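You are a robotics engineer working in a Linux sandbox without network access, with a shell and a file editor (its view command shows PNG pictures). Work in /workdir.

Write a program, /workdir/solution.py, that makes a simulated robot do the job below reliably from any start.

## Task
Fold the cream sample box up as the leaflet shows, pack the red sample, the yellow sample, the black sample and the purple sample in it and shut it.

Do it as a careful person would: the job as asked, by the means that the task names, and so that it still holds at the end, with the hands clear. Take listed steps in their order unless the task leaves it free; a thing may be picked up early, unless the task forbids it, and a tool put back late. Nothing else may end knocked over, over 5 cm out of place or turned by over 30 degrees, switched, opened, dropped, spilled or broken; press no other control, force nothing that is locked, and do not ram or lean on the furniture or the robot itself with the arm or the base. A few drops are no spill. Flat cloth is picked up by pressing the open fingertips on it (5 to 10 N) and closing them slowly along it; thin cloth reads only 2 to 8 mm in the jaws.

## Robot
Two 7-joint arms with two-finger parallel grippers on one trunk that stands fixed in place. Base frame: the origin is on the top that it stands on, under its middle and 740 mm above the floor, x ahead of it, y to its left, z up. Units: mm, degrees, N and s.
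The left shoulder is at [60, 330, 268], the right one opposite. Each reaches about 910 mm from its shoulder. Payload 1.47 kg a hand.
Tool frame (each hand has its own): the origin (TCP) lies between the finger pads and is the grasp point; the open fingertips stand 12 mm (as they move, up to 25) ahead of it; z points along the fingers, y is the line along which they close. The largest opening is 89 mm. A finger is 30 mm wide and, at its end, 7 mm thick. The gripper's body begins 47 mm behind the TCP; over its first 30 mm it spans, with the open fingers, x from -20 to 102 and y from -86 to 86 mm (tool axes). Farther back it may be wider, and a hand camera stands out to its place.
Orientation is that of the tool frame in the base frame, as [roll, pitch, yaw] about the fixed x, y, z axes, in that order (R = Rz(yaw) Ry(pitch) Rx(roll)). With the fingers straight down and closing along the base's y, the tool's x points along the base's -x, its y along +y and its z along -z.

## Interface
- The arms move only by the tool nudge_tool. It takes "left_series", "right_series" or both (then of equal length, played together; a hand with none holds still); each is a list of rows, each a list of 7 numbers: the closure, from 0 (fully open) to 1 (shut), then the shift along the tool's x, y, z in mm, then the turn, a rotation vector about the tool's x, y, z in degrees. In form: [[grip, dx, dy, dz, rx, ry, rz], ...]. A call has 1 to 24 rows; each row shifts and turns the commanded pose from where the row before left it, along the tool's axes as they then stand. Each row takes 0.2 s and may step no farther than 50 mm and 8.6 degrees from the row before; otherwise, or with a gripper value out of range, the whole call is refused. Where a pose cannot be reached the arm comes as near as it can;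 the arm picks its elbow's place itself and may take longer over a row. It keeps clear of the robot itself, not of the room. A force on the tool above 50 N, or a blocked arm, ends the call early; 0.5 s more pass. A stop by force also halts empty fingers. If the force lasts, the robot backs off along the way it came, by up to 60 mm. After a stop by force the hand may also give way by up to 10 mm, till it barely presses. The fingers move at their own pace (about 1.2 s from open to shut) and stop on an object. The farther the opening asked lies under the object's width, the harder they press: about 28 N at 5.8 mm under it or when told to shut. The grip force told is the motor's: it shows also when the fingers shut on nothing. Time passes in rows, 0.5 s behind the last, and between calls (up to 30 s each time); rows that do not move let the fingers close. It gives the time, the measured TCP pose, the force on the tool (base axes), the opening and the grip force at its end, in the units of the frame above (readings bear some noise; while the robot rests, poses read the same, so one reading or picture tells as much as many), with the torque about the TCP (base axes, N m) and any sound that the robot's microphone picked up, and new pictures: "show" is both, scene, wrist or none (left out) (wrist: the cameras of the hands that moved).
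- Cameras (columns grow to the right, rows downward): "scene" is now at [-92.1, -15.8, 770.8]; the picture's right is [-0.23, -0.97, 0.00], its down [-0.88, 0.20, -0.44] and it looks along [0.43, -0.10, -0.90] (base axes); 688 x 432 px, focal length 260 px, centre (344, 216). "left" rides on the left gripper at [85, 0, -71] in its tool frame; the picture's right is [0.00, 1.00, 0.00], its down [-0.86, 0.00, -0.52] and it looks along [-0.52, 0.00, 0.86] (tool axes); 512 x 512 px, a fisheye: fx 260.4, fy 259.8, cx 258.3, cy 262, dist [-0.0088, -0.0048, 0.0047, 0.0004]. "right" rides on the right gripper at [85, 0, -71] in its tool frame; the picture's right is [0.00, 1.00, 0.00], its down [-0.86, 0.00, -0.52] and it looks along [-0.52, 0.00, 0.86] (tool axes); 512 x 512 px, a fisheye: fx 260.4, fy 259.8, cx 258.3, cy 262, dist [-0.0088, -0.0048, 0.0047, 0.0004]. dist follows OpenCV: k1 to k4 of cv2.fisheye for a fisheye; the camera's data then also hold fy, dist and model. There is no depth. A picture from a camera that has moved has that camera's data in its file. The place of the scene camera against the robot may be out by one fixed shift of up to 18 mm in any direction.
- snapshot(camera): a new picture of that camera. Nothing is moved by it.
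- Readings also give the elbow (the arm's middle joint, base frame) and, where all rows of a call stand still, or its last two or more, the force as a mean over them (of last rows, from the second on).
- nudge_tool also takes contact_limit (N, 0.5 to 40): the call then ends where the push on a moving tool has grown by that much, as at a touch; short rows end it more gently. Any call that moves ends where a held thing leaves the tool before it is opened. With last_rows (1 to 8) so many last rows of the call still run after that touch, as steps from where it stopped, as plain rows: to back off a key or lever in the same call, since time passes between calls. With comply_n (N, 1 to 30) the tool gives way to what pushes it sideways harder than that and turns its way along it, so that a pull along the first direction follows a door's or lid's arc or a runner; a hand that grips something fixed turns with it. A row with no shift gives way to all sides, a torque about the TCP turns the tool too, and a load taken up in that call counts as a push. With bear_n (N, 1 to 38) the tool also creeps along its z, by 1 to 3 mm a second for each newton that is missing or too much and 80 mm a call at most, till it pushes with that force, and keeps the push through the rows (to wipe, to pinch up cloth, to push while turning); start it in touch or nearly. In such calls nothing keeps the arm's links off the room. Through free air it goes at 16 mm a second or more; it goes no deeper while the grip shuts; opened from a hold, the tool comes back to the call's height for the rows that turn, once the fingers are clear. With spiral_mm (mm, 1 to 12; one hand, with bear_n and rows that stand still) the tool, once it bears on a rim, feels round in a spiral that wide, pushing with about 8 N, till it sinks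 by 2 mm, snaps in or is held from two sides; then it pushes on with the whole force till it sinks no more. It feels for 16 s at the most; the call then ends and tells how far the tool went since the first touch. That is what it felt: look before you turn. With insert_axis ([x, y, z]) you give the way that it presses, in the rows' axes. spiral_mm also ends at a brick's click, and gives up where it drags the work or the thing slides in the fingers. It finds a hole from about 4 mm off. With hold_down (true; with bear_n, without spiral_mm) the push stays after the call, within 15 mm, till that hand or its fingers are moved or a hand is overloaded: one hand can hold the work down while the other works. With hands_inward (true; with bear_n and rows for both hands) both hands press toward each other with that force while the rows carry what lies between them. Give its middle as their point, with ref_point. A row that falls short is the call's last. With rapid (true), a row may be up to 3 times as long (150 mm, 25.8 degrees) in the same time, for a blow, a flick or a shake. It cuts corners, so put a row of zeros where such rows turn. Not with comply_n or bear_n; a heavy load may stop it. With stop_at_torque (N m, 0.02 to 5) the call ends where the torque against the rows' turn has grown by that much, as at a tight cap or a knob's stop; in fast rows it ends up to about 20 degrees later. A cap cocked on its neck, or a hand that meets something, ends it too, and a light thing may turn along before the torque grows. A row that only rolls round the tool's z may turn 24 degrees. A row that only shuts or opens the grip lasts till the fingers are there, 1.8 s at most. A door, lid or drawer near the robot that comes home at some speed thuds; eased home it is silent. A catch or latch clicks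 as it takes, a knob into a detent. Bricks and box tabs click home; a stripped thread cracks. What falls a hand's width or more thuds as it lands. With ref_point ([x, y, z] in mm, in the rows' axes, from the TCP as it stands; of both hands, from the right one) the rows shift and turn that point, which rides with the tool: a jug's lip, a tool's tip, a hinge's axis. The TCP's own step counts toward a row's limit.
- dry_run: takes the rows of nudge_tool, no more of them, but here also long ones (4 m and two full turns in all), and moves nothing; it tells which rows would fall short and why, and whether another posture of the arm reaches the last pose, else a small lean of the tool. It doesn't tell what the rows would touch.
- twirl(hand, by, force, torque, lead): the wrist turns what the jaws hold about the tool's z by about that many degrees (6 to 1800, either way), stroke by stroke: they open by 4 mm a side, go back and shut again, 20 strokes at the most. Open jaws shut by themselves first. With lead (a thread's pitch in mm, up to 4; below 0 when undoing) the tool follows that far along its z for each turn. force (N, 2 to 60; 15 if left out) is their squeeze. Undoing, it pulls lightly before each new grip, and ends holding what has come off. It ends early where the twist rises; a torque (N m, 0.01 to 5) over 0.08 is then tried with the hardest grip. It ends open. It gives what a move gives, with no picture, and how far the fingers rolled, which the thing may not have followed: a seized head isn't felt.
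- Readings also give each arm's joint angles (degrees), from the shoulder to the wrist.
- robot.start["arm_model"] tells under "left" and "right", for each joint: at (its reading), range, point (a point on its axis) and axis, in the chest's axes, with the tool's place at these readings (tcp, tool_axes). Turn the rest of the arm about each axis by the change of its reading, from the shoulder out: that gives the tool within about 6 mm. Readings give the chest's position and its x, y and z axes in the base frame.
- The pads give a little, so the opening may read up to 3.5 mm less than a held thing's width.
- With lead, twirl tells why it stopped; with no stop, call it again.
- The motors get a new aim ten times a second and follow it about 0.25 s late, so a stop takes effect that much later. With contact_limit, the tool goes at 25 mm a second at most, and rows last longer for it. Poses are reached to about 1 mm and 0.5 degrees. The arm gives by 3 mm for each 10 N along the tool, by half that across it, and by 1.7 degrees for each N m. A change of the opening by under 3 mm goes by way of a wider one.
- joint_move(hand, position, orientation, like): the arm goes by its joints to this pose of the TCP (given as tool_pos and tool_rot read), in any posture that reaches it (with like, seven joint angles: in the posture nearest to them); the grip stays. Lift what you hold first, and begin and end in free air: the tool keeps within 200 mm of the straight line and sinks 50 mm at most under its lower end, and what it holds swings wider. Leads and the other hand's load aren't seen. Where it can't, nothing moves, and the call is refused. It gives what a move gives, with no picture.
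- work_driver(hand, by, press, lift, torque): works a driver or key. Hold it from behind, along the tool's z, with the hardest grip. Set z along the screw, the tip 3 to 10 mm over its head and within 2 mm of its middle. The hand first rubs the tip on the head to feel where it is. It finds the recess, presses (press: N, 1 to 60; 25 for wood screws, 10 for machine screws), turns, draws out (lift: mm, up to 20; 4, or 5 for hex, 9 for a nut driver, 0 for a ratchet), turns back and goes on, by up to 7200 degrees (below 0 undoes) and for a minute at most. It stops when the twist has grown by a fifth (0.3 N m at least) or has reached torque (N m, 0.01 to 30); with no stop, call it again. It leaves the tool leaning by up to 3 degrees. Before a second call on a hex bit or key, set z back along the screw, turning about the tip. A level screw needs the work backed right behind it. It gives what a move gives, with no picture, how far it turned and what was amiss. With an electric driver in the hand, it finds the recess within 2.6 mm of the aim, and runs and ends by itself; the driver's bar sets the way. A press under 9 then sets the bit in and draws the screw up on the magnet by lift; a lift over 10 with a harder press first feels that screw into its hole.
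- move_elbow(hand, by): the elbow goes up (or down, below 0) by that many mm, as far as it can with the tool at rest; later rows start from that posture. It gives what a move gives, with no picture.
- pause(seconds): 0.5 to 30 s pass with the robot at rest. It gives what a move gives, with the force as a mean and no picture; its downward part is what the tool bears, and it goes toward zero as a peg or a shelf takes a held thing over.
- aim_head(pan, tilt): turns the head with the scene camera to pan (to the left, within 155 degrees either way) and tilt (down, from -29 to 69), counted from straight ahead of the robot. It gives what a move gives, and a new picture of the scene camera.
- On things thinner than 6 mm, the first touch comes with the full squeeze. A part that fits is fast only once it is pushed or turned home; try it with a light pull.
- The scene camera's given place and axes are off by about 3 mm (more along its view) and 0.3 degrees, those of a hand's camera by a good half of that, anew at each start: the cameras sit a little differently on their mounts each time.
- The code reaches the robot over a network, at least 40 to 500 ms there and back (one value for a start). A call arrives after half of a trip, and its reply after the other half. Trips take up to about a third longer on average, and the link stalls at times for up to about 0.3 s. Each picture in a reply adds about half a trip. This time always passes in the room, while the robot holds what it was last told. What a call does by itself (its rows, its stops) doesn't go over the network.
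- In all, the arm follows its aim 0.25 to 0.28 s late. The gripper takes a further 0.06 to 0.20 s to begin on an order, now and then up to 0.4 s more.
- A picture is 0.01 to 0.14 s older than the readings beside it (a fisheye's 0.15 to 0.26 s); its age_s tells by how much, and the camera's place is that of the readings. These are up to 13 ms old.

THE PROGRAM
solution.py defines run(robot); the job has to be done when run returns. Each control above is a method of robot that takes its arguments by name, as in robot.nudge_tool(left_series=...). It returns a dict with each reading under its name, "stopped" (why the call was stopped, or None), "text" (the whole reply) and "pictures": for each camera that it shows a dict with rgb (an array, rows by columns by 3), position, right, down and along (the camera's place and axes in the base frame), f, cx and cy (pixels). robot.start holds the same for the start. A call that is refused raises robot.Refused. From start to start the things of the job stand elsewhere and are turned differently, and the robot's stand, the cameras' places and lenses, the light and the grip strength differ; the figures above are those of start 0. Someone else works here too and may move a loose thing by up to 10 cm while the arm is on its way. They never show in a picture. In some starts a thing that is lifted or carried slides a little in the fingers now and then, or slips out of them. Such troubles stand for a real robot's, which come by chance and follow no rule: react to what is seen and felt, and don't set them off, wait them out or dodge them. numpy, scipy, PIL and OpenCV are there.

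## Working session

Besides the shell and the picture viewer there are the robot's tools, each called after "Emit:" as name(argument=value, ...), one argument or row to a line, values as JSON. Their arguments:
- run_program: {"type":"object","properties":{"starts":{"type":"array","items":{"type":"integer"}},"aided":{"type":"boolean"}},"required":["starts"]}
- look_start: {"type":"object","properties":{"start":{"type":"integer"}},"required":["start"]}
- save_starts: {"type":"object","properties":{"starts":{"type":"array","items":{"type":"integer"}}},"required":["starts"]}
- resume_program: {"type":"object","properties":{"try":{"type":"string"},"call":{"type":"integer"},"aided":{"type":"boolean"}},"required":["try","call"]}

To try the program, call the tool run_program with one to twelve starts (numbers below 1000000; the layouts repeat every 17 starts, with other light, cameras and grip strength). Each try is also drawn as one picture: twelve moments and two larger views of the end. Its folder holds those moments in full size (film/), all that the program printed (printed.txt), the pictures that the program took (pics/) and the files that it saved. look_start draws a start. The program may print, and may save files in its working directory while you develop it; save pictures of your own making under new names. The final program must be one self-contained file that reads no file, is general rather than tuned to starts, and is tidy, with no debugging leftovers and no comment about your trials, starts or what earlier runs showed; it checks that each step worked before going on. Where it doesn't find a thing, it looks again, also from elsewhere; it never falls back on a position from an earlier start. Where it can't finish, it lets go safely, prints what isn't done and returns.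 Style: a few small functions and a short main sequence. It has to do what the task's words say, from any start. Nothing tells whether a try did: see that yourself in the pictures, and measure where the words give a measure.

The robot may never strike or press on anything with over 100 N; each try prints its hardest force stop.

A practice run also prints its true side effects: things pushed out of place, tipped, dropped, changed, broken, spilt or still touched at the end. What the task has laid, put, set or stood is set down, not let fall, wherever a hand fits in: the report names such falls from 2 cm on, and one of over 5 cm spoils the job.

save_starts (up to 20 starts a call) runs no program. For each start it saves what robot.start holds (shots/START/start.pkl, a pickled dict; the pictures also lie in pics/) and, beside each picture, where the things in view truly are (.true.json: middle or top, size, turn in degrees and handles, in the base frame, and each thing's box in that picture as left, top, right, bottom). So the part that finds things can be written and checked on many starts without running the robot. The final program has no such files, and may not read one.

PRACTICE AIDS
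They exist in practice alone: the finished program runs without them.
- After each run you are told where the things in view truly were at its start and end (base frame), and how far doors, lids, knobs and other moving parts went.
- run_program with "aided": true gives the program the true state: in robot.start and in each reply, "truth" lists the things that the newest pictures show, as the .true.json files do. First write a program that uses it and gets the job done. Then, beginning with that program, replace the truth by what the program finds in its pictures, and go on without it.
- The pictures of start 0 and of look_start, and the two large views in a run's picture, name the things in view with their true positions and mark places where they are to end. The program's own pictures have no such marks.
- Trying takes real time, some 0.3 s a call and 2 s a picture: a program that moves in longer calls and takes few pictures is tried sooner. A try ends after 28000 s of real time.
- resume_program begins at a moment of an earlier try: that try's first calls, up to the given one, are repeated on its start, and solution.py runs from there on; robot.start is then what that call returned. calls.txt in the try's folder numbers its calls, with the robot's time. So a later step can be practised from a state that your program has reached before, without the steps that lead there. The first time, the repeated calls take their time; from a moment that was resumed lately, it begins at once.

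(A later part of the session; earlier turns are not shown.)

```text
truly, parts that move: cream sample box left front ear turns from 90 (shut) to 0 (open) degrees: -0 at the start, -52.9 to 155.1 on the way, 89.6 at the end; cream sample box inner wall turns from 90 (shut) to 0 (open) degrees: 0 at the start, 0 to 126.5 on the way, 100.2 at the end; cream sample box wall top turns from 90 (shut) to 0 (open) degrees: -0 at the start, -0 to 80.5 on the way, 78.7 at the end; cream sample box front wall turns from 90 (shut) to 0 (open) degrees: -0 at the start, -0.2 to 90.7 on the way, 89.5 at the end; cream sample box left side turns from 90 (shut) to 0 (open) degrees: 0 at the start, 0 to 153 on the way, 91.7 at the end; cream sample box right front ear turns from 90 (shut) to 0 (open) degrees: -0 at the start, -51.4 to 157 on the way, 89.6 at the end; cream sample box left back ear turns from 90 (shut) to 0 (open) degrees: 0 at the start, -52.9 to 158.2 on the way, 91 at the end; cream sample box right side turns from 90 (shut) to 0 (open) degrees: 0 at the start, 0 to 152.5 on the way, 91.6 at the end
t=529.3 real=895 Lbe=91 Ls=92 Rbe=94 Rs=92

start 27: the program ran to its end; ended at 788 s after 506 calls; force stops 1, the hardest at 54 N; side effects: none; picture: runs/086_start27/film.png
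truly, at the start (base frame, mm): cream sample box middle [273.0, -157.0, 2.0], turned 95.0 degrees; red sample middle [185.0, 116.0, 18.0], turned -53.0 degrees; cream sample box inside top [271.0, -158.0, 3.0], turned 95.0 degrees; yellow sample middle [231.0, 55.0, 18.0], turned -53.0 degrees; black sample middle [245.0, 162.0, 18.0], turned -53.0 degrees; purple sample middle [291.0, 101.0, 18.0], turned -53.0 degrees; sample board middle [238.0, 109.0, 4.0], turned -53.0 degrees; cream sample box left front ear middle [374.0, -258.0, 2.0], turned to -0.0 degrees (shut 90.0, open 0.0); cream sample box inner wall middle [413.0, -145.0, 2.0], turned to 0.0 degrees (shut 90.0, open 0.0); cream sample box wall top middle [387.0, -148.0, 2.0], turned to -0.0 degrees (shut 90.0, open 0.0); cream sample box front wall middle [362.0, -150.0, 2.0], turned to -0.0 degrees (shut 90.0, open 0.0); cream sample box left side middle [282.0, -266.0, 2.0], turned to 0.0 degrees (shut 90.0, open 0.0); cream sample box right front ear middle [355.0, -41.0, 2.0], turned to -0.0 degrees (shut 90.0, open 0.0); cream sample box left back ear middle [194.0, -273.0, 2.0], turned to 0.0 degrees (shut 90.0, open 0.0); cream sample box right side middle [263.0, -49.0, 2.0], turned to 0.0 degrees (shut 90.0, open 0.0); cream sample box back wall middle [184.0, -165.0, 2.0], turned to -0.0 degrees (shut 90.0, open 0.0)
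truly, at the end (base frame, mm): cream sample box inside top [328.0, -102.0, 3.0], turned -123.0 degrees; cream sample box back wall middle [383.0, -138.0, 24.0], turned to 87.5 degrees (shut 90.0, open 0.0); cream sample box right lid wing middle [287.0, -173.0, 26.0], turned to 90.4 degrees (shut 90.0, open 0.0); cream sample box lid middle [333.0, -105.0, 43.0], turned to 95.6 degrees (shut 90.0, open 0.0); cream sample box right side middle [280.0, -174.0, 24.0], turned to 89.7 degrees (shut 90.0, open 0.0); cream sample box wall top middle [273.0, -67.0, 47.0], turned to 82.2 degrees (shut 90.0, open 0.0); cream sample box left side middle [374.0, -28.0, 24.0], turned to 90.2 degrees (shut 90.0, open 0.0); cream sample box lid flap middle [280.0, -71.0, 22.0], turned to 84.0 degrees (shut 90.0, open 0.0); cream sample box inner wall middle [277.0, -69.0, 25.0], turned to 96.8 degrees (shut 90.0, open 0.0); cream sample box front wall middle [271.0, -65.0, 24.0], turned to 89.4 degrees (shut 90.0, open 0.0); sample board middle [239.0, 114.0, 4.0], turned -55.0 degrees
truly, parts that move: cream sample box left front ear turns from 90 (shut) to 0 (open) degrees: -0 at the start, -53.8 to 155.1 on the way, 89.6 at the end; cream sample box inner wall turns from 90 (shut) to 0 (open) degrees: 0 at the start, 0 to 123.3 on the way, 96.8 at the end; cream sample box wall top turns from 90 (shut) to 0 (open) degrees: -0 at the start, -0.4 to 84.4 on the way, 82.2 at the end; cream sample box front wall turns from 90 (shut) to 0 (open) degrees: -0 at the start, -0.2 to 90.6 on the way, 89.4 at the end; cream sample box left side turns from 90 (shut) to 0 (open) degrees: 0 at the start, 0 to 153.2 on the way, 90.2 at the end; cream sample box right front ear turns from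 90 (shut) to 0 (open) degrees: -0 at the start, -54.5 to 154.1 on the way, 89.6 at the end; cream sample box left back ear turns from 90 (shut) to 0 (open) degrees: 0 at the start, -53.8 to 159.2 on the way, 90.3 at the end; cream sample box right side turns from 90 (shut) to 0 (open) degrees: 0 at the start, 0 to 153.5 on the way, 89.7 at the end
t=787.9 real=1341 Lbe=90 Ls=90 Lw=92 Rbe=89 Rfe=90 Rs=90 Rw=90 bw=88 l=96 wt=82

start 29: the program ran to its end; ended at 782 s after 494 calls; force stops 1, the hardest at 50 N; side effects: none; picture: runs/086_start29/film.png
truly, at the start (base frame, mm): cream sample box middle [272.0, -72.0, 2.0], turned 62.0 degrees; red sample middle [214.0, 209.0, 18.0], turned 22.0 degrees; cream sample box inside top [271.0, -71.0, 3.0], turned 62.0 degrees; yellow sample middle [285.0, 237.0, 18.0], turned 22.0 degrees; black sample middle [186.0, 279.0, 18.0], turned 22.0 degrees; purple sample middle [257.0, 307.0, 18.0], turned 22.0 degrees; cream sample box right side middle [323.0, 24.0, 2.0], turned to 0.0 degrees (shut 90.0, open 0.0); cream sample box right front ear middle [404.0, -19.0, 2.0], turned to -0.0 degrees (shut 90.0, open 0.0); cream sample box right back ear middle [245.0, 66.0, 2.0], turned to 0.0 degrees (shut 90.0, open 0.0); cream sample box front wall middle [351.0, -114.0, 2.0], turned to -0.0 degrees (shut 90.0, open 0.0); cream sample box wall top middle [374.0, -126.0, 2.0], turned to -0.0 degrees (shut 90.0, open 0.0); cream sample box inner wall middle [397.0, -138.0, 2.0], turned to -0.0 degrees (shut 90.0, open 0.0); cream sample box back wall middle [193.0, -30.0, 2.0], turned to -0.0 degrees (shut 90.0, open 0.0); cream sample box right lid wing middle [163.0, 98.0, 2.0], turned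 to 0.0 degrees (shut 90.0, open 0.0); sample board middle [236.0, 258.0, 4.0], turned 22.0 degrees; folded blue work t-shirt middle [162.0, 614.0, 29.0], turned 91.0 degrees
truly, at the end (base frame, mm): cream sample box inside top [325.0, -24.0, 3.0], turned 1.0 degrees; cream sample box wall top middle [326.0, -89.0, 47.0], turned to 83.8 degrees (shut 90.0, open 0.0); sample board middle [241.0, 256.0, 4.0], turned 19.0 degrees; cream sample box front wall middle [326.0, -92.0, 24.0], turned to 89.4 degrees (shut 90.0, open 0.0); cream sample box inner wall middle [326.0, -85.0, 25.0], turned to 95.3 degrees (shut 90.0, open 0.0); cream sample box right side middle [412.0, -24.0, 24.0], turned to 89.6 degrees (shut 90.0, open 0.0); cream sample box right lid wing middle [406.0, -20.0, 26.0], turned to 92.3 degrees (shut 90.0, open 0.0); cream sample box back wall middle [324.0, 41.0, 24.0], turned to 88.9 degrees (shut 90.0, open 0.0); cream sample box lid middle [325.0, -20.0, 43.0], turned to 94.2 degrees (shut 90.0, open 0.0)
truly, parts that move: cream sample box right side turns from 90 (shut) to 0 (open) degrees: 0 at the start, 0 to 154.1 on the way, 89.6 at the end; cream sample box right front ear turns from 90 (shut) to 0 (open) degrees: -0 at the start, -56.9 to 156.1 on the way, 89.6 at the end; cream sample box right back ear turns from 90 (shut) to 0 (open) degrees: 0 at the start, -56.8 to 158.4 on the way, 89.5 at the end; cream sample box front wall turns from 90 (shut) to 0 (open) degrees: -0 at the start, -0.2 to 90.6 on the way, 89.4 at the end; cream sample box wall top turns from 90 (shut) to 0 (open) degrees: -0 at the start, -0 to 85.8 on the way, 83.8 at the end; cream sample box inner wall turns from 90 (shut) to 0 (open) degrees: -0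 at the start, -0 to 121.3 on the way, 95.3 at the end; cream sample box back wall turns from 90 (shut) to 0 (open) degrees: -0 at the start, -0.5 to 90.6 on the way, 88.9 at the end; cream sample box right lid wing turns from 90 (shut) to 0 (open) degrees: 0 at the start, 0 to 157.9 on the way, 92.3 at the end
t=781.8 real=1273 Lfe=90 Rbe=90 Rfe=90 Rs=90 Rw=92 f=86 fw=89 iw=95 wt=84

start 30: the program ran to its end; ended at 999 s after 553 calls; force stops 1, the hardest at 53 N; side effects: none; picture: runs/086_start30/film.png
truly, at the start (base frame, mm): cream sample box middle [196.0, 4.0, 2.0], turned 85.0 degrees; red sample middle [314.0, 256.0, 18.0], turned 155.0 degrees; cream sample box inside top [194.0, 4.0, 3.0], turned 85.0 degrees; yellow sample middle [245.0, 289.0, 18.0], turned 155.0 degrees; black sample middle [282.0, 188.0, 18.0], turned 155.0 degrees; purple sample middle [213.0, 220.0, 18.0], turned 155.0 degrees; cream sample box inner wall middle [336.0, -9.0, 2.0], turned to 0.0 degrees (shut 90.0, open 0.0); cream sample box wall top middle [311.0, -7.0, 2.0], turned to -0.0 degrees (shut 90.0, open 0.0); cream sample box right front ear middle [297.0, 104.0, 2.0], turned to -0.0 degrees (shut 90.0, open 0.0); cream sample box front wall middle [285.0, -5.0, 2.0], turned to -0.0 degrees (shut 90.0, open 0.0); sample board middle [263.0, 238.0, 4.0], turned 155.0 degrees; cream sample box right side middle [206.0, 112.0, 2.0], turned to 0.0 degrees (shut 90.0, open 0.0); cream sample box left front ear middle [277.0, -113.0, 2.0], turned to -0.0 degrees (shut 90.0, open 0.0); cream sample box left side middle [186.0, -105.0, 2.0], turned to 0.0 degrees (shut 90.0, open 0.0); folded blue work t-shirt middle [162.0, 714.0,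 29.0], turned 91.0 degrees; cream sample box right back ear middle [118.0, 120.0, 2.0], turned to 0.0 degrees (shut 90.0, open 0.0)
truly, at the end (base frame, mm): cream sample box inside top [303.0, -68.0, 3.0], turned -124.0 degrees; sample board middle [263.0, 237.0, 4.0], turned 155.0 degrees; cream sample box back wall middle [358.0, -105.0, 24.0], turned to 87.5 degrees (shut 90.0, open 0.0); cream sample box right lid wing middle [261.0, -138.0, 27.0], turned to 91.6 degrees (shut 90.0, open 0.0); cream sample box right side middle [254.0, -139.0, 24.0], turned to 89.7 degrees (shut 90.0, open 0.0); cream sample box lid middle [308.0, -71.0, 44.0], turned to 95.2 degrees (shut 90.0, open 0.0)
truly, parts that move: cream sample box inner wall turns from 90 (shut) to 0 (open) degrees: 0 at the start, 0 to 135.7 on the way, 100.5 at the end; cream sample box wall top turns from 90 (shut) to 0 (open) degrees: -0 at the start, -0 to 80.7 on the way, 78.4 at the end; cream sample box right front ear turns from 90 (shut) to 0 (open) degrees: -0 at the start, -54.6 to 153.7 on the way, 89.6 at the end; cream sample box front wall turns from 90 (shut) to 0 (open) degrees: -0 at the start, -0.2 to 90.7 on the way, 89.5 at the end; cream sample box right side turns from 90 (shut) to 0 (open) degrees: 0 at the start, 0 to 153.4 on the way, 89.7 at the end; cream sample box left front ear turns from 90 (shut) to 0 (open) degrees: -0 at the start, -51.9 to 154.3 on the way, 89.6 at the end; cream sample box left side turns from 90 (shut) to 0 (open) degrees: 0 at the start, 0 to 152.6 on the way, 91.5 at the end; cream sample box right back ear turns from 90 (shut) to 0 (open) degrees: 0 at the start, -54.5 to 161.5 on the way, 90.8 at the end
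t=998.4 real=1586 Lbe=91 Rbe=91 Rs=90 Rw=92 bw=88 l=95

start 32: the program ran to its end; ended at 716 s after 486 calls; force stops 0; side effects: none; picture: runs/086_start32/film.png
truly, at the start (base frame, mm): cream sample box middle [231.0, 16.0, 2.0], turned 109.0 degrees; red sample middle [536.0, 342.0, 18.0], turned -120.0 degrees; cream sample box inside top [230.0, 15.0, 3.0], turned 109.0 degrees; yellow sample middle [498.0, 276.0, 18.0], turned -120.0 degrees; black sample middle [602.0, 304.0, 18.0], turned -120.0 degrees; purple sample middle [564.0, 238.0, 18.0], turned -120.0 degrees; cream sample box left front ear middle [353.0, -58.0, 2.0], turned to -0.0 degrees (shut 90.0, open 0.0); cream sample box inner wall middle [364.0, 61.0, 2.0], turned to 0.0 degrees (shut 90.0, open 0.0); cream sample box wall top middle [340.0, 53.0, 2.0], turned to -0.0 degrees (shut 90.0, open 0.0); cream sample box front wall middle [316.0, 45.0, 2.0], turned to -0.0 degrees (shut 90.0, open 0.0); cream sample box left side middle [267.0, -87.0, 2.0], turned to 0.0 degrees (shut 90.0, open 0.0); sample board middle [550.0, 290.0, 4.0], turned -120.0 degrees; cream sample box right front ear middle [283.0, 149.0, 2.0], turned to -0.0 degrees (shut 90.0, open 0.0); cream sample box left back ear middle [183.0, -116.0, 2.0], turned to 0.0 degrees (shut 90.0, open 0.0); cream sample box back wall middle [147.0, -13.0, 2.0], turned to -0.0 degrees (shut 90.0, open 0.0); cream sample box right side middle [196.0, 119.0, 2.0], turned to 0.0 degrees (shut 90.0, open 0.0)
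truly, at the end (base frame, mm): cream sample box middle [299.0, -31.0, 2.0], turned -61.0 degrees; red sample middle [303.0, 13.0, 13.0], turned -180.0 degrees; cream sample box inside top [300.0, -30.0, 3.0], turned -61.0 degrees; yellow sample middle [337.0, -51.0, 13.0], turned -180.0 degrees; black sample middle [523.0, 281.0, 18.0], turned -116.0 degrees; purple sample middle [571.0, 246.0, 18.0], turned -119.0 degrees; sample board middle [557.0, 297.0, 4.0], turned -119.0 degrees; cream sample box lid flap middle [461.0, 58.0, 135.0], turned to 58.5 degrees (shut 90.0, open 0.0); cream sample box left lid wing middle [378.0, 106.0, 89.0], turned to 89.3 degrees (shut 90.0, open 0.0); cream sample box lid middle [426.0, 38.0, 75.0], turned to 0.4 degrees (shut 90.0, open 0.0); cream sample box right lid wing middle [456.0, -38.0, 89.0], turned to 91.3 degrees (shut 90.0, open 0.0); cream sample box right side middle [340.0, -106.0, 24.0], turned to 91.4 degrees (shut 90.0, open 0.0); folded blue work t-shirt middle [760.0, 603.0, 29.0], turned 46.0 degrees; folded blue work t-shirt middle [745.0, 611.0, 9.0], turned 44.0 degrees; cream sample box right back ear middle [382.0, -54.0, 23.0], turned to 94.4 degrees (shut 90.0, open 0.0); cream sample box left back ear middle [325.0, 52.0, 23.0], turned to 91.4 degrees (shut 90.0, open 0.0)
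truly, parts that move: cream sample box left front ear turns from 90 (shut) to 0 (open) degrees: -0 at the start, -52.8 to 155.7 on the way, 89.6 at the end; cream sample box inner wall turns from 90 (shut) to 0 (open) degrees: 0 at the start, 0 to 121.1 on the way, 92.9 at the end; cream sample box wall top turns from 90 (shut) to 0 (open) degrees: -0 at the start, -0 to 88.3 on the way, 86.2 at the end; cream sample box front wall turns from 90 (shut) to 0 (open) degrees: -0 at the start, -0.1 to 90.6 on the way, 89.4 at the end; cream sample box left side turns from 90 (shut) to 0 (open) degrees: 0 at the start, 0 to 152.9 on the way, 91.6 at the end; cream sample box right front ear turns from 90 (shut) to 0 (open) degrees: -0 at the start, -51.7 to 154.6 on the way, 89.6 at the end; cream sample box left back ear turns from 90 (shut) to 0 (open) degrees: 0 at the start, -52.7 to 158.3 on the way, 91.4 at the end; cream sample box back wall turns from 90 (shut) to 0 (open) degrees: -0 at the start, -0.6 to 90.6 on the way, 43 at the end
t=716.2 real=1188 Lw=89 Rbe=94 Rfe=90 Rs=91 Rw=91 f=58

start 17: the program ran to its end; ended at 796 s after 489 calls; force stops 0; side effects: none; picture: runs/086_start17/film.png
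truly, at the start (base frame, mm): cream sample box middle [185.0, -178.0, 2.0], turned -161.0 degrees; red sample middle [190.0, 189.0, 18.0], turned -34.0 degrees; cream sample box inside top [185.0, -179.0, 3.0], turned -161.0 degrees; yellow sample middle [253.0, 147.0, 18.0], turned -34.0 degrees; black sample middle [232.0, 252.0, 18.0], turned -34.0 degrees; purple sample middle [295.0, 210.0, 18.0], turned -34.0 degrees; cream sample box left front ear middle [259.0, -56.0, 2.0], turned to -0.0 degrees (shut 90.0, open 0.0); sample board middle [242.0, 200.0, 4.0], turned -34.0 degrees; cream sample box left side middle [288.0, -143.0, 2.0], turned to 0.0 degrees (shut 90.0, open 0.0); cream sample box left back ear middle [316.0, -227.0, 2.0], turned to 0.0 degrees (shut 90.0, open 0.0); cream sample box front wall middle [156.0, -93.0, 2.0], turned to -0.0 degrees (shut 90.0, open 0.0); cream sample box wall top middle [148.0, -69.0, 2.0], turned to -0.0 degrees (shut 90.0, open 0.0); cream sample box left lid wing middle [335.0, -313.0, 2.0], turned to 0.0 degrees (shut 90.0, open 0.0); cream sample box inner wall middle [140.0, -45.0, 2.0], turned to 0.0 degrees (shut 90.0, open 0.0); folded blue work t-shirt middle [162.0, 614.0, 29.0], turned 91.0 degrees
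truly, at the end (base frame, mm): cream sample box inside top [356.0, -141.0, 3.0], turned -5.0 degrees; cream sample box wall top middle [351.0, -206.0, 47.0], turned to 81.6 degrees (shut 90.0, open 0.0); cream sample box front wall middle [351.0, -210.0, 24.0], turned to 89.4 degrees (shut 90.0, open 0.0); cream sample box inner wall middle [351.0, -202.0, 25.0], turned to 97.4 degrees (shut 90.0, open 0.0); cream sample box lid flap middle [351.0, -198.0, 22.0], turned to 84.6 degrees (shut 90.0, open 0.0); cream sample box right side middle [442.0, -150.0, 24.0], turned to 91.1 degrees (shut 90.0, open 0.0); cream sample box lid middle [357.0, -136.0, 43.0], turned to 95.1 degrees (shut 90.0, open 0.0); sample board middle [248.0, 201.0, 4.0], turned -34.0 degrees; cream sample box left side middle [270.0, -136.0, 24.0], turned to 89.7 degrees (shut 90.0, open 0.0); cream sample box back wall middle [362.0, -76.0, 24.0], turned to 88.0 degrees (shut 90.0, open 0.0)
truly, parts that move: cream sample box left front ear turns from 90 (shut) to 0 (open) degrees: -0 at the start, -46.4 to 155.5 on the way, 89.6 at the end; cream sample box left side turns from 90 (shut) to 0 (open) degrees: 0 at the start, 0 to 151.2 on the way, 89.7 at the end; cream sample box left back ear turns from 90 (shut) to 0 (open) degrees: 0 at the start, -46.3 to 158.9 on the way, 89.4 at the end; cream sample box front wall turns from 90 (shut) to 0 (open) degrees: -0 at the start, -0.2 to 90.7 on the way, 89.4 at the end; cream sample box wall top turns from 90 (shut) to 0 (open) degrees: -0 at the start, -0 to 83.9 on the way, 81.6 at the end; cream sample box left lid wing turns from 90 (shut) to 0 (open) degrees: 0 at the start, 0 to 157.5 on the way, 89.1 at the end; cream sample box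 inner wall turns from 90 (shut) to 0 (open) degrees: 0 at the start, 0 to 130.4 on the way, 97.4 at the end; cream sample box lid flap turns from 90 (shut) to 0 (open) degrees: 0 at the start, 0 to 103.8 on the way, 84.6 at the end
t=795.8 real=1301 Lfe=90 Lw=89 Rbe=93 Rfe=90 Rs=91 f=85 fw=89 iw=97 l=95 wt=82

start 21: the program ran to its end; ended at 951 s after 509 calls; force stops 0; side effects: none; picture: runs/086_start21/film.png
truly, at the start (base frame, mm): cream sample box middle [273.0, -27.0, 2.0], turned 79.0 degrees; red sample middle [479.0, 189.0, 18.0], turned 60.0 degrees; cream sample box inside top [271.0, -27.0, 3.0], turned 79.0 degrees; yellow sample middle [518.0, 255.0, 18.0], turned 60.0 degrees; black sample middle [414.0, 227.0, 18.0], turned 60.0 degrees; purple sample middle [452.0, 293.0, 18.0], turned 60.0 degrees; sample board middle [466.0, 241.0, 4.0], turned 60.0 degrees; cream sample box inner wall middle [411.0, -54.0, 2.0], turned to -0.0 degrees (shut 90.0, open 0.0); cream sample box wall top middle [386.0, -49.0, 2.0], turned to -0.0 degrees (shut 90.0, open 0.0); cream sample box right front ear middle [384.0, 62.0, 2.0], turned to -0.0 degrees (shut 90.0, open 0.0); cream sample box front wall middle [360.0, -44.0, 2.0], turned to -0.0 degrees (shut 90.0, open 0.0); cream sample box left front ear middle [341.0, -152.0, 2.0], turned to -0.0 degrees (shut 90.0, open 0.0); cream sample box right side middle [294.0, 80.0, 2.0], turned to 0.0 degrees (shut 90.0, open 0.0); cream sample box left side middle [251.0, -134.0, 2.0], turned to 0.0 degrees (shut 90.0, open 0.0); cream sample box right back ear middle [207.0, 97.0, 2.0], turned to 0.0 degrees (shut 90.0, open 0.0); cream sample box back wall middle [185.0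, -9.0, 2.0], turned to -0.0 degrees (shut 90.0, open 0.0)
truly, at the end (base frame, mm): cream sample box inside top [346.0, 82.0, 3.0], turned -178.0 degrees; sample board middle [472.0, 244.0, 4.0], turned 59.0 degrees; cream sample box wall top middle [343.0, 147.0, 47.0], turned to 86.9 degrees (shut 90.0, open 0.0); cream sample box front wall middle [343.0, 151.0, 24.0], turned to 89.4 degrees (shut 90.0, open 0.0); cream sample box inner wall middle [343.0, 144.0, 25.0], turned to 92.1 degrees (shut 90.0, open 0.0); cream sample box lid flap middle [343.0, 139.0, 22.0], turned to 84.0 degrees (shut 90.0, open 0.0); cream sample box left side middle [431.0, 88.0, 24.0], turned to 91.4 degrees (shut 90.0, open 0.0); cream sample box lid middle [346.0, 77.0, 43.0], turned to 95.6 degrees (shut 90.0, open 0.0); folded blue work t-shirt middle [690.0, 532.0, 29.0], turned 46.0 degrees; folded blue work t-shirt middle [674.0, 541.0, 9.0], turned 44.0 degrees; cream sample box right side middle [260.0, 80.0, 24.0], turned to 91.1 degrees (shut 90.0, open 0.0); cream sample box back wall middle [349.0, 16.0, 24.0], turned to 87.5 degrees (shut 90.0, open 0.0)
truly, parts that move: cream sample box inner wall turns from 90 (shut) to 0 (open) degrees: -0 at the start, -0 to 129.2 on the way, 92.1 at the end; cream sample box wall top turns from 90 (shut) to 0 (open) degrees: -0 at the start, -0 to 89.6 on the way, 86.9 at the end; cream sample box right front ear turns from 90 (shut) to 0 (open) degrees: -0 at the start, -47.1 to 155.9 on the way, 89.6 at the end; cream sample box front wall turns from 90 (shut) to 0 (open) degrees: -0 at the start, -0.1 to 90.7 on the way, 89.4 at the end; cream sample box left front ear turns from 90 (shut) to 0 (open) degrees: -0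 at the start, -42.1 to 155.4 on the way, 89.6 at the end; cream sample box right side turns from 90 (shut) to 0 (open) degrees: 0 at the start, 0 to 151.3 on the way, 91.1 at the end; cream sample box left side turns from 90 (shut) to 0 (open) degrees: 0 at the start, 0 to 150 on the way, 91.4 at the end; cream sample box right back ear turns from 90 (shut) to 0 (open) degrees: 0 at the start, -47.1 to 161.7 on the way, 90.3 at the end
t=951.0 real=1441 Lbe=91 Ls=91 Lw=92 f=84 fw=89 iw=92 l=96 wt=87
```

```bash
cd /workdir; for s in 2 20 22 23 24 25 27 29 30 32 17 21; do dev/br 086_start$s | sed -e 's/survey \[[^]]*\] err \[[^]]*\];//' -e 's/slide \([lr]\) \[[^]]*\] \[[^]]*\];/~/g' -e 's/ [A-Za-z]*=\([0-9]*\)\/\(8[6-9]\|9[0-5]\|5[6-9]\|6[0-2]\|-1\);/;/g' -e 's/ sample//g'; done
```

```text
== 086_start2
~~~~~!the hands have no room for the left side;~~~~~#57 l-2;~#119 r30;#157 l33;#175 r12;~#193 l17 FW 47,5,27|51,2,57;!the front wall has not stayed folded;#239 l4 FW 47,5,27|51,3,68;!the front wall has not stayed folded;~#300 r12 FW 47,5,27|51,3,72;!the front wall has not stayed folded;~#374 r14 FW 47,5,27|51,3,72;!the front wall has not stayed folded;t=828.5 real=1259 Lbe=-25 Lfe=88 Ls=90 Rfe=88 Rs=88 fw=51 iw=72 wt=3;
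== 086_start20
#21 l0;~#49 r43;#89 r61;#108 l21;~#128 r25 FW 89,87,93|90,79,100;#187 r53;#207 l22;~#226 r20;#264 l18;#290 l9;5 !it found no way there; nothing moved;t=552.5 real=925 Rbe=92 Rfe=90 Rs=91 Rw=93 fw=90 iw=100 wt=78;
== 086_start22
~~~~~#21 r43;#86 l8;#113 r32;~#132 l22;#162 l28 FW 89,87,93|89,82,97;#210 l99;#229 r99;#249 l41;#277 r41;~#305 r9;#345 r17;#367 r139 red;#387 r132 yellow;#405 r64 black;~#424 l57 purple;#454 r24 bw=88/88 l=93/96 f=86/84;The box is folded, packed and shut.;t=748.9 real=1257 Lfe=90 Ls=92 Lw=92 f=84 fw=89 iw=98 wt=81;
== 086_start23
~#21 r7;~#59 l22;#97 r55;#115 l28;#134 r37 FW 89,87,93|89,80,99;#178 r11;~#197 l20;#227 l9;#253 l1;~#279 l30;#319 r17;#339 r60 red;#358 r128 yellow;~#376 l63 black;#405 l54 purple;#424 r22 bw=88/87 l=93/96 f=86/84;The box is folded, packed and shut.;t=761.5 real=1256 Lfe=90 Ls=92 Lw=92 Rfe=90 f=84 fw=90 iw=100 l=96 wt=79;
== 086_start24
~~~~~#21 r-22;~#83 l43;#121 r42;#140 l21;#159 l29 FW 89,87,93|89,82,97;#205 l92;#225 r75;#244 r41;#277 l41;~#305 l9 f=0/0;!row 3 (left hand): the arm was blocked (forearm on something outside); the comm;#333 l9;#361 l12;!row 3 (left hand): F 73 N;#376 l14;!row 5 (left hand): the arm was blocked (forearm on something outside); the comm;#390 l14;!row 6 (left hand): the arm was blocked (forearm on something outside); the comm;#404 l14;!row 6 (left hand): the arm was blocked (forearm on something outside); the comm;t=599.3 real=1088 Lfe=90 Ls=92 Lw=91 Rbe=91 Rfe=90 Rs=91 f=60 fw=89 iw=97 wt=82;
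== 086_start25
~#21 l12;~#58 r16;#96 r76;~#115 l29;~#145 r9 FW 50,8,71|51,10,64;!the front wall has not stayed folded;#192 r8 FW 89,87,93|90,79,100;~#223 r20;#256 r5;~#278 l21 Rw=0/0;!row 2 (right hand): F 52 N;#302 l24 Rw=0/0;!row 1 (right hand): F 58 N;#315 l24 Rw=0/0;!row 3 (right hand): F 53 N;#328 l24 Rw=0/0;!row 2 (right hand): F 53 N;t=529.3 real=895 Lbe=91 Ls=92 Rbe=94 Rs=92;
== 086_start27
~~#21 r43;#65 l16;#91 r87;#109 l32;~#127 r17 FW 50,8,71|51,2,59;!the front wall has not stayed folded;#177 r3 FW 89,87,93|89,83,96;#213 r89;#233 l57;~#251 r38;#289 l29;~#315 r9;~#354 r31;ERR [-1.1 -4.1 0.1];#387 r65 red;#406 r99 yellow;#424 r79 black;#442 r78 purple;~#460 r23 bw=88/88 l=93/96 f=86/84;The box is folded, packed and shut.;t=787.9 real=1341 Lbe=90 Ls=90 Lw=92 Rbe=89 Rfe=90 Rs=90 Rw=90 bw=88 l=96 wt=82;
== 086_start29
~#21 l14;~#57 r25;#94 r55;#112 l49;~#130 l31 FW 47,5,27|47,6,28;!row 2 (right hand): F 50 N;#173 l34 FW 89,87,93|89,84,95;#205 r70;#224 r2;#246 r9;~#272 l23;#309 r20;~#336 l23;#368 l91 red;#387 l106 yellow;#406 r20 black;#426 l118 purple;~#445 l26 bw=88/89 l=93/94;The box is folded, packed and shut.;t=781.8 real=1273 Lfe=90 Rbe=90 Rfe=90 Rs=90 Rw=92 f=86 fw=89 iw=95 wt=84;
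== 086_start30
~#21 l1;~#56 r27;#92 r71;#111 l19;~#129 r23 FW 47,5,27|52,3,58;!the front wall has not stayed folded;#181 r41 FW 50,8,71|47,4,67;!the front wall has not stayed folded;#241 r22 FW 89,87,93|90,79,100;#272 l16;#292 r11;~#310 r26;#349 l20;#374 l9;~#400 l22;#431 l92 red;#451 l56 yellow;#469 l114 black;#488 l12 purple;~#506 r22 bw=88/88 l=93/95 f=86/84;The box is folded, packed and shut.;t=998.4 real=1586 Lbe=91 Rbe=91 Rs=90 Rw=92 bw=88 l=95;
== 086_start32
#21 r11;~#48 l24;#86 r54;#104 l52;#122 r25 FW 0,0,0|0,1,1;!the edge slips off the fingers;#147 r25 FW 0,0,0|0,1,1;!the edge slips off the fingers;#171 r24 FW 0,0,0|0,1,1;!the edge slips off the fingers;#195 r23 FW 0,0,0|0,1,1;!the edge slips off the fingers;#219 r23 FW 89,87,93|89,86,92;~#270 l30;#301 l26;#323 r20;#348 l9;~#375 l18;#415 l43;ERR [-1.6 -3.9 0. ];#436 l137 red;#455 l75 yellow;#473 l136 black;!the is not between the fingers;t=716.2 real=1188 Lw=89 Rbe=94 Rfe=90 Rs=91 Rw=91 f=58;
== 086_start17
~~~#21 r14;~#73 r20;#112 r34;#130 l29;~#149 r23 FW 89,87,93|89,82,97;#208 l24;#228 r20;~#246 l23;#284 r17;#310 l9;~#337 l23;#368 l86 red;ERR [-0.1 -4.7 -0. ];#387 l53 yellow;#405 l26 black;#423 l49 purple;~#442 l25 bw=88/88 l=93/95 f=86/85;The box is folded, packed and shut.;t=795.8 real=1301 Lfe=90 Lw=89 Rbe=93 Rfe=90 Rs=91 f=85 fw=89 iw=97 l=95 wt=82;
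== 086_start21
#21 l32;~#48 r40;#87 l23;#105 r18;#123 r20 FW 89,87,93|89,88,91;~#176 r42;#213 l14;#233 r9;#260 l9;~#286 l30;#325 r20;#345 r61 red;~ERR [0.9 -5.1 -0.1];#365 l54 yellow;ERR [-0.6 -4.7 0.1];#395 l55 black;!the black is not where it was;survey [346. 83. 182.] err [-0.7 -0.3 0.3];#435 l60 black;ERR [-0.3 -4.1 -0.7];#453 l62 purple;#471 r22 bw=88/88 l=93/96 f=86/84;The box is folded, packed and shut.;t=951.0 real=1441 Lbe=91 Ls=91 Lw=92 f=84 fw=89 iw=92 l=96 wt=87;
```

```bash
cd /workdir; tail -32 runs/086_start20/log.txt | grep -v ' T ' | cut -c1-250 | head -24; echo; dev/lg 086_start24 'back wall' 1 | cut -c1-360; grep -B2 -A3 'forearm' runs/086_start24/log.txt | grep -v ' T ' | cut -c1-200 | head -16; grep 'BEGIN' runs/086_start24/log.txt | tail -8
```

```text
#325 joint_move {'hand': 'left', 'position': [121.0, -171.0, 135.0], 'like': [76.0, -10.0, 7.0, 140.0, 0.0, 55.0, 142.0], 'orientation': [180.0, 0.0, 59.0]} REFUSED it found no way there; nothing moved
===== Setback: it found no way there; nothing moved
===== SLIDE left [-87.    0.   46.6] [0. 1. 0.] [ 299.8 -171.2  298.6]
#325 joint_move {'hand': 'left', 'position': [121.0, -171.0, 135.0], 'like': [76.0, -10.0, 7.0, 140.0, 0.0, 55.0, 142.0], 'orientation': [180.0, 0.0, 59.0]} REFUSED it found no way there; nothing moved
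#326 nudge_tool {'l': 1, 'r': 1} t=546.5 
    l tip[-79.2 637.4 299.9] e[-1.2 -0.9 -0.5] F[ 0.  -0.2  0. ] g0.0/23.1 q[ -6 -15   0 117   0  78  -6]
    r tip[308.4   6.9 299.6] e[ 2.1 -0.1 -0.3] F[ 0.   0.9 -0.2] g0.0/14.4 q[ -7 -14   1 116   0  78  -6]
#327 joint_move {'hand': 'left', 'position': [460.0, 330.0, 324.0], 'like': [-20.0, -10.0, 20.0, 140.0, 0.0, 55.0, 0.0], 'orientation': [180.0, 0.0, 0.0]} t=547.4 
    l tip[-57.5 604.7 299.7] e[ 20.5 -33.6  -0.7] F[0.  0.  0.7] g0.0/22.3 q[ -4 -16   3 117   1  78  -1]
#328 joint_move {'hand': 'right', 'position': [460.0, -330.0, 324.0], 'like': [-20.0, -10.0, 20.0, 140.0, 0.0, 55.0, -0.0], 'orientation': [180.0, 0.0, 0.0]} t=548.4 
    r tip[285.4  41.1 300.1] e[-20.9  34.1   0.2] F[ 0.5 -0.3 -0.5] g0.0/14.7 q[ -5 -15   5 117   1  78  -1]
#328 joint_move {'hand': 'left', 'position': [121.0, -171.0, 135.0], 'like': [76.0, -10.0, 7.0, 140.0, 0.0, 55.0, 142.0], 'orientation': [180.0, 0.0, 59.0]} REFUSED it found no way there; nothing moved
===== Setback: it found no way there; nothing moved
===== SLIDE left [-87.    0.   46.6] [0. 1. 0.] [ 299.8 -171.2  298.6]
#328 joint_move {'hand': 'left', 'position': [121.0, -171.0, 135.0], 'like': [76.0, -10.0, 7.0, 140.0, 0.0, 55.0, 142.0], 'orientation': [180.0, 0.0, 59.0]} REFUSED it found no way there; nothing moved
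#329 nudge_tool {'l': 1, 'r': 1} t=550.5 
    l tip[-77.5 637.6 299.7] e[ 0.6 -1.   0. ] F[ 0.3 -0.4 -0.2] g0.0/23.3 q[ -5 -15   0 117   0  78  -6]
    r tip[305.8   5.8 298.8] e[-0.4 -1.1 -1.3] F[ 0.1  0.5 -0.5] g0.0/14.6 q[ -7 -15   1 117   0  78  -6]
#330 joint_move {'hand': 'left', 'position': [460.0, 330.0, 324.0], 'like': [-20.0, -10.0, 20.0, 140.0, 0.0, 55.0, 0.0], 'orientation': [180.0, 0.0, 0.0]} t=551.5 
    l tip[-57.6 604.2 299.7] e[ 20.5 -34.4   0. ] F[-0.7  0.3  0. ] g0.0/22.4 q[ -3 -16   3 117   1  78  -1]
#331 joint_move {'hand': 'right', 'position': [460.0, -330.0, 324.0], 'like': [-20.0, -10.0, 20.0, 140.0, 0.0, 55.0, -0.0], 'orientation': [180.0, 0.0, 0.0]} t=552.5 
    r tip[285.6  41.4 299.9] e[-20.7  34.5  -0.2] F[-0.  -0.1  0.8] g0.0/14.7 q[ -5 -15   4 117   1  78  -1]
#331 joint_move {'hand': 'left', 'position': [121.0, -171.0, 135.0], 'like': [76.0, -10.0, 7.0, 140.0, 0.0, 55.0, 142.0], 'orientation': [180.0, 0.0, 59.0]} REFUSED it found no way there; nothing moved
===== Setback: it found no way there; nothing moved


===== BEGIN back wall l12 [365.6 -13. 325.8]
#362 joint_move {'hand': 'right', r tip[29.9 -15.5 111.2] e[27.3 -167.8 0.1] F[-0.8 1.2 -0.2] g0.0/17.8 T Lbe=92 Lfe=90 Ls=92 Rbe=91 Rfe=90 Rs=91 f=60 fw=89 iw=97 wt=82 [367. -11.8 -34.7]
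#363 joint_move {'hand': 'left', l tip[-75.3 229.5 127.4] e[-78.6 -51.8 16.8] F[7.7 -2.5 24.4] g0.1/17.9 T Lw=91
#364 {'l': 1} t=549.7 l tip[-75.8 229.5 127.4] e[6.5 5.8 11.1] F[5.7 -1.9 25.1] g26.6/0.0 T  LOOK ['r', 'l'] moved 3.4 err [-2.1 0.6 -0.4] | Lbe=90 Lfe=90 Ls=88 Lw=90 Rbe=90 Rfe=90 Rs=88 Rw=90 f=58 fw=89 iw=93 wt=87
#367 {'r': 4} t=551.8 l tip[-77.7 226. 127.4] e[6.3 5.9 11.1] F[4.3 -2.6 25.9] g26.6/0.0 r tip[31. -16.4 13.7] e[1. -0.4 1.1] F[0.6 0.8 -0.5] g0.0/18.0 T 
#368 {'r': 5} t=553.4 l tip[-77.7 226.1 127.4] e[6.3 6. 11.1] F[5.4 -1.9 25.5] g26.6/0.0 r tip[29.4 -16.6 6.3] e[0.8 0.2 1.9] F[1. 0.2 3.5] g0.0/16.7 T 
#369 {'r': 2} t=554.4 l tip[-77.7 226.1 127.5] e[6.3 6. 11.2] F[5. -2.1 25.4] g26.6/0.0 r tip[29.4 -16.6 6. ] e[1.9 1.5 4.8] F[1.5 -2.3 10.4] g0.0/16.1 T 
#370 {'r': 2} t=555.4 l tip[-77.7 226.1 127.5] e[6.3 6. 11.2] F[5.3 -2.3 25.2] g26.6/0.0 r tip[29.4 -16.6 5.9] e[2.7 3.3 7.9] F[0.9 -2.3 15.5] g0.0/15.9 T [367. -11.6 -34.9]
#371 {'r': 2} t=556.4 l tip[-77.7 226.1 127.5] e[6.2 6.1 11.2] F[4.6 -1.8 24.7] g26.6/0.0 r tip[29.4 -16.6 5.8] e[3.7 4.4 9.2] F[2.4 0.2 14.6] g0.0/15.6 T  LOOK ['l'] moved 0.7 err [-1.9 1.1 -0.3] | Lbe=90 Lfe=90 Ls=88 Lw=90 Rbe=90 Rfe=90 Rs=88 Rw=90 f=58 fw=89 iw=93 wt=87
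#373 {'l': 7} t=557.8 stopped in row 3 (left hand): the force on the tool passed its limit at 73 N (the readings are from after th l tip[-76.1 238.7 115.8] e[6.2 60. 96.1] F[-2.3 1.5 -2.2] g26.6/0.1 T [367. -11.8 -34.7]
#374 {'r': 5} t=559.4 r tip[29.6 -18.1 109.4] e[0.3 -0.9 -1.9] F[-0. -1. -0.4] g0.0/17.5 T [366.9 -12.1 -34.6] LOOK ['r', 'l'] moved 1.6 err [-1.9 0.2 -0.4] | Lbe=90 Lfe=90 Ls=88 Lw=90 Rbe=90 Rfe=90 Rs=88 Rw=90 f=58 fw=89 iw=93 wt=87
===== #361 l12 bw=0/-1
===== Setback: stopped in row 3 (left hand): the force on the tool passed its limit at 73 N (the readings are from after the
#329 snapshot {'camera': 'left'} t=500.8 
   LOOK ['l'] moved 1.2 err [ 0.7 -0.2  0.2] | Lbe=90 Lfe=90 Ls=88 Lw=90 Rbe=90 Rfe=90 Rs=88 Rw=90 fw=89 iw=93 wt=87
#330 nudge_tool {'l': 3} t=502.6 stopped in row 3 (left hand): the arm was blocked (forearm on something outside); the commanded pose is now the measured one
    l tip[  6.2 295.8  24.1] e[ 6.2  3.2 17.6] F[-0.5 -0.3 -0.4] g0.1/18.1 q[ 14  20  -2 124   1  36  66]
    r tip[ -0.7 149.2   3.6] e[ 1.4  6.1 17.6] F[-0.7 -2.   2.7] g0.0/18.1 q[ 45  32   4 113  -1  23 -98]
    | the left forearm leant on something, up to 18 N
#331 nudge_tool {'l': 5, 'r': 5} t=504.3 
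    l tip[  6.5 295.  110.2] e[ 0.3 -0.9 -0.4] F[ 0.8  0.4 -0.2] g0.1/17.8 q[ 14  10  -2 120   0  49  67]
    r tip[ -2.3 149.5 110.3] e[-1.6  0.2 -0.9] F[-0.8  0.4  1.3] g0.0/18.0 q[ 43  20   5 111  -1  37 -97]
    | the left forearm leant on something, up to 6 N
#332 snapshot {'camera': 'right'} t=504.3 
#333 snapshot {'camera': 'left'} t=504.3 
   LOOK ['r', 'l'] moved 0.6 err [0.4 0.1 0.3] | Lbe=90 Lfe=90 Ls=88 Lw=90 Rbe=90 Rfe=90 Rs=88 Rw=90 fw=89 iw=93 wt=87
===== #305 l9  f=0/0
===== Setback: stopped in row 3 (left hand): the arm was blocked (forearm on something outside); the commanded pose is now th
===== BEGIN lid flap l9  [368.4 -11.  325.6]
===== BEGIN right lid wing r41  [368.   48.7 254.6]
===== BEGIN left lid wing l41  [366.   47.7 254.7]
===== BEGIN lid flap l9  [363.7 -12.8 324.7]
===== BEGIN lid flap l9  [368.4 -11.  325.6]
===== BEGIN back wall l12  [365.6 -13.  325.8]
===== BEGIN back wall l14  [365.5 -10.9 325. ]
===== BEGIN back wall l14  [365.3 -11.  324.9]
===== BEGIN back wall l14  [364.7 -11.4 325.1]
```

```bash
cd /workdir; awk '/BEGIN right lid wing/{n++} n==1||n==2' runs/086_start25/log.txt | grep -v 'snapshot\|LOOK' | cut -c1-150 | sed 's/Lbe.*//' | head -48; for s in 2 27 29 30; do grep -B3 -A2 'passed its limit' runs/086_start$s/log.txt | grep -v ' T \|=====' | cut -c1-150; echo; done
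```

```text
===== BEGIN right lid wing l21  [ 306.  -136.9   36.7]
#290 joint_move {'hand': 'left', 'position': [309.0, 100.0, 135.0], 'like': [-12.0, -10.0, 55.0, 140.0, 0.0, 55.0, 79.0], 'orientation': [180.0, 0.0, 
    l tip[144.2 188.7 110.7] e[ 58.  191.    0.1] F[ 0.2 -0.2  0.4] g24.0/0.1 q[  7 -21  36 151  17  48  67]
      T [ 308.  -138.1   37. ] 
#291 nudge_tool {'l': 1} t=482.3 
    l tip[144.3 188.4 110.8] e[0.1 0.4 0.2] F[-0.8  0.5  0.2] g0.0/17.2 q[  7 -21  36 151  17  48  67]
      T [ 308.  -138.1   37. ] 
#292 joint_move {'hand': 'right', 'position': [163.0, -12.0, 135.0], 'like': [22.0, -10.0, 55.0, 140.0, 0.0, 55.0, -139.0], 'orientation': [-180.0, 11
    r tip[-35.1 185.  111.3] e[ -43.1  431.7 -188.8] F[-0.2  0.7  0.3] g0.1/16.4 q[  42  -30   36  160   16   37 -153]
      T [ 308. -138.   37.] 
#295 nudge_tool {'r': 4} t=488.5 
    r tip[-35.2 186.9  10.8] e[-0.2  1.9 -1.2] F[ 0.4  0.3 -0.5] g0.1/16.4 q[  19   -6   56  164  -10   11 -132]
      T [ 308. -138.   37.] 
#296 nudge_tool {'r': 5} t=490.1 
    r tip[-33.3 185.6   5.1] e[1.  1.4 1.9] F[-6.6 -6.3 25.4] g0.1/15.3 q[  12   -4   60  163  -18   11 -127]
      T [ 308. -137.   37.] 
#297 nudge_tool {'r': 2} t=491.2 
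    r tip[-32.4 186.1   4.6] e[2.3 4.  2.2] F[-12.7  -6.2  41.4] g0.1/14.9 q[  12   -3   60  162  -18   11 -127]
      T [ 309. -136.   37.] 
#298 nudge_tool {'r': 2} t=492.2 
    r tip[-33.3 184.    5.7] e[3.3 3.7 3.3] F[0.6 3.8 8.4] g0.1/15.3 q[  13   -4   59  164  -17    9 -128]
      T [ 309.  -137.8   36.9] 
#299 nudge_tool {'r': 2} t=493.4 stopped in row 2 (right hand): the force on the tool passed its limit at 52 N (the readings are from after the stop);
    r tip[-32.6 184.7   5.4] e[4.2 4.6 6.2] F[-1.2  0.3  5.8] g0.1/15.3 q[  14   -4   59  163  -16   11 -128]
      T [ 309. -137.   37.] 
#300 nudge_tool {'r': 5} t=495.0 
    r tip[-33.3 183.4 111.6] e[-0.7 -1.3  0.6] F[ 0.8 -0.1  1. ] g0.1/16.1 q[  42  -29   35  160   16   37 -154]
      T [ 309. -137.   37.] 
===== #278 l21  Rw=0/0
===== Setback: stopped in row 2 (right hand): the force on the tool passed its limit at 52 N (the readings are from after the
===== BEGIN right lid wing l24  [ 308.7 -137.1   36.6]
#303 joint_move {'hand': 'left', 'position': [312.0, 100.0, 135.0], 'like': [-13.0, -10.0, 55.0, 140.0, 0.0, 55.0, 79.0], 'orientation': [180.0, 0.0, 
    l tip[144.6 188.5 110.8] e[ 2.8 -2.1  0. ] F[0.6 0.1 0.8] g0.0/16.7 q[  6 -21  36 150  16  48  66]
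      T [ 309. -137.   37.] 
#304 joint_move {'hand': 'right', 'position': [166.0, -12.0, 135.0], 'like': [22.0, -10.0, 55.0, 140.0, 0.0, 55.0, -140.0], 'orientation': [-180.0, 11
    r tip[-35.4 184.8 111.2] e[-1.1 -0.2  0.2] F[ 0.5  0.3 -0.3] g0.1/16.3 q[  42  -29   35  160   16   37 -153]
      T [ 309. -137.   37.] 
#307 nudge_tool {'r': 4} t=499.9 
    r tip[-34.8 186.1  14.9] e[0.2 1.1 2.9] F[ 0.2 -0.5  0.2] g0.1/16.2 q[  22   -7   53  164   -7   12 -135]
      T [ 309. -137.   37.] 
#308 nudge_tool {'r': 5} t=501.5 
    r tip[-33.8 184.4   5.4] e[0.5 0.1 2.1] F[-4.4 -4.9 19.7] g0.1/14.8 q[  12   -4   60  163  -20   10 -126]
      T [ 309.7 -136.1   36.8] 
#309 nudge_tool {'r': 2} t=502.6 
    r tip[-31.2 186.1   4.7] e[3.  3.7 2.6] F[-14.6  -7.9  44.4] g0.1/15.1 q[  10   -2   61  162  -21   11 -125]
      T [ 311. -133.   37.] 
#310 nudge_tool {'r': 1} t=503.4 
    r tip[-31.3 185.6   5.4] e[4.1 4.3 3.3] F[ 0.1  2.9 14.3] g0.1/14.8 q[  11   -3   60  163  -22    9 -125]
#40 nudge_tool {'l': 4} t=71.3 
    l tip[0.1 0.3 6.3] e[ 0.1  0.3 -0.3] F[-1.1 -0.1  2.3] g0.1/21.9 q[ 25 -14  39 166  14  40 -10]
#41 nudge_tool {'l': 19, 'bear_n': 8, 'contact_limit': 25} t=74.5 stopped in row 13 (left hand): the force on the tool passed its limit at 50 N (the r
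    l tip[-12.3  -5.8   6.5] e[33.  23.1 -0.1] F[0.4 1.1 1.9] g0.1/21.9 q[ 25 -11  40 164  12  40  -8]
--
    l tip[ 60.4 -65.5  69. ] e[ 0.4 -1.3 -0.5] F[ 1.2 -1.2  0. ] g48.4/0.1 q[109 -49 -68 167 -60  40 -84]
    r tip[ 1.5 42.2  8.4] e[-3.5 -1.6  9.2] F[ 0.6  4.4 26.3] g0.1/22.0 q[ 40   0  15 158  88  13  60]
#233 nudge_tool {'l': 13} t=402.0 stopped in row 13 (left hand): the force on the tool passed its limit at 56 N (the readings are from after the stop)
    l tip[ 59.2 -48.5  38.5] e[-0.8  6.7 18.9] F[-0.5 -4.1  3.9] g35.8/17.5 q[128 -36 -78 159 -56  39 -81]
    r tip[ 1.5 42.5  9. ] e[-3.5 -1.4  9.8] F[0.6 2.1 3.8] g0.1/21.9 q[ 40   0  15 159  87  13  61]

    l tip[-0.4 42.2  7.9] e[ 5.7 10.2 17.3] F[ 0.8  3.7 26.9] g0.0/22.4 q[36 43 13 89  8 65 38]
    r tip[ 60.2 -64.   70.5] e[0.2 0.2 1. ] F[-0.9 -0.3  0.7] g48.7/0.0 q[ 94 -50 -55 169 -66  57   7]
#171 nudge_tool {'r': 13} t=281.9 stopped in row 13 (right hand): the force on the tool passed its limit at 54 N (the readings are from after the stop
    l tip[-0.1 42.7  8.7] e[ 6.  10.6 18.1] F[-1.1  0.2  2.5] g0.0/22.1 q[36 43 13 89  8 65 38]
    r tip[ 59.7 -48.1  38.2] e[-0.3  7.  18.6] F[ 0.2 -2.2  5.4] g35.8/16.3 q[101 -42 -71 163 -64  49  -1]

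    l tip[  0.  -63.2  71.4] e[-0.1 -3.  -0.5] F[-0.5 -4.1 -2.5] g2.8/24.7 q[  0   3  48 137 -13  51  60]
    r tip[ 0.2 41.4  8.7] e[-5.1 -0.4 12. ] F[ 1.4  5.9 30.5] g0.0/21.7 q[ 18   8  28 151  69  14  67]
#169 nudge_tool {'l': 7} t=277.3 stopped in row 2 (right hand): the force on the tool passed its limit at 50 N (the readings are from after the stop);
    l tip[  0.7 -66.6  72.1] e[  0.7  24.9 -45.4] F[-0.5 -1.1  0.6] g39.1/0.8 q[ -3   0  50 140  -7  48  54]
    r tip[ 0.5 41.2  9. ] e[-4.8 -0.6 12.3] F[0.3 0.5 2.7] g0.0/21.6 q[ 18   7  28 151  69  14  67]
--
#172 snapshot {'camera': 'left'} t=278.9 
   LOOK ['r', 'l'] moved 8.9 err [-0.1 -1.2  0. ] | Lbe=-20 Lfe=90 Ls=88 Rbe=-20 Rfe=90 Rs=88 fw=47 iw=27 wt=5
#173 nudge_tool {'l': 2, 'r': 2} t=280.8 
    l tip[  1.9 -74.3 145.1] e[0.6 0.2 0.5] F[-0.  -0.8 -0.8] g48.1/0.0 q[  0 -12  46 135   3  60  45]

    l tip[ 0.9 40.4  8.1] e[ 5.2 10.4 15.9] F[ 0.7  4.2 26.9] g0.0/14.8 q[ 36  31  13 109   7  60  29]
    r tip[ 59.2 -65.6  70.5] e[-0.8 -1.3  1. ] F[ 0.6 -1.1  0.7] g48.4/0.1 q[ 22 -30  51 164  14  36 -17]
#175 nudge_tool {'r': 13} t=318.6 stopped in row 13 (right hand): the force on the tool passed its limit at 53 N (the readings are from after the stop
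    l tip[ 0.6 40.6  8.6] e[ 4.9 10.4 16.4] F[-1.2 -1.1  3.2] g0.0/15.0 q[ 36  31  13 109   7  60  29]
    r tip[ 58.5 -49.   39.8] e[-1.5  6.2 20.2] F[ 3.2 -1.5  9.4] g32.4/11.2 q[ 16 -18  47 163  15  29 -26]
```

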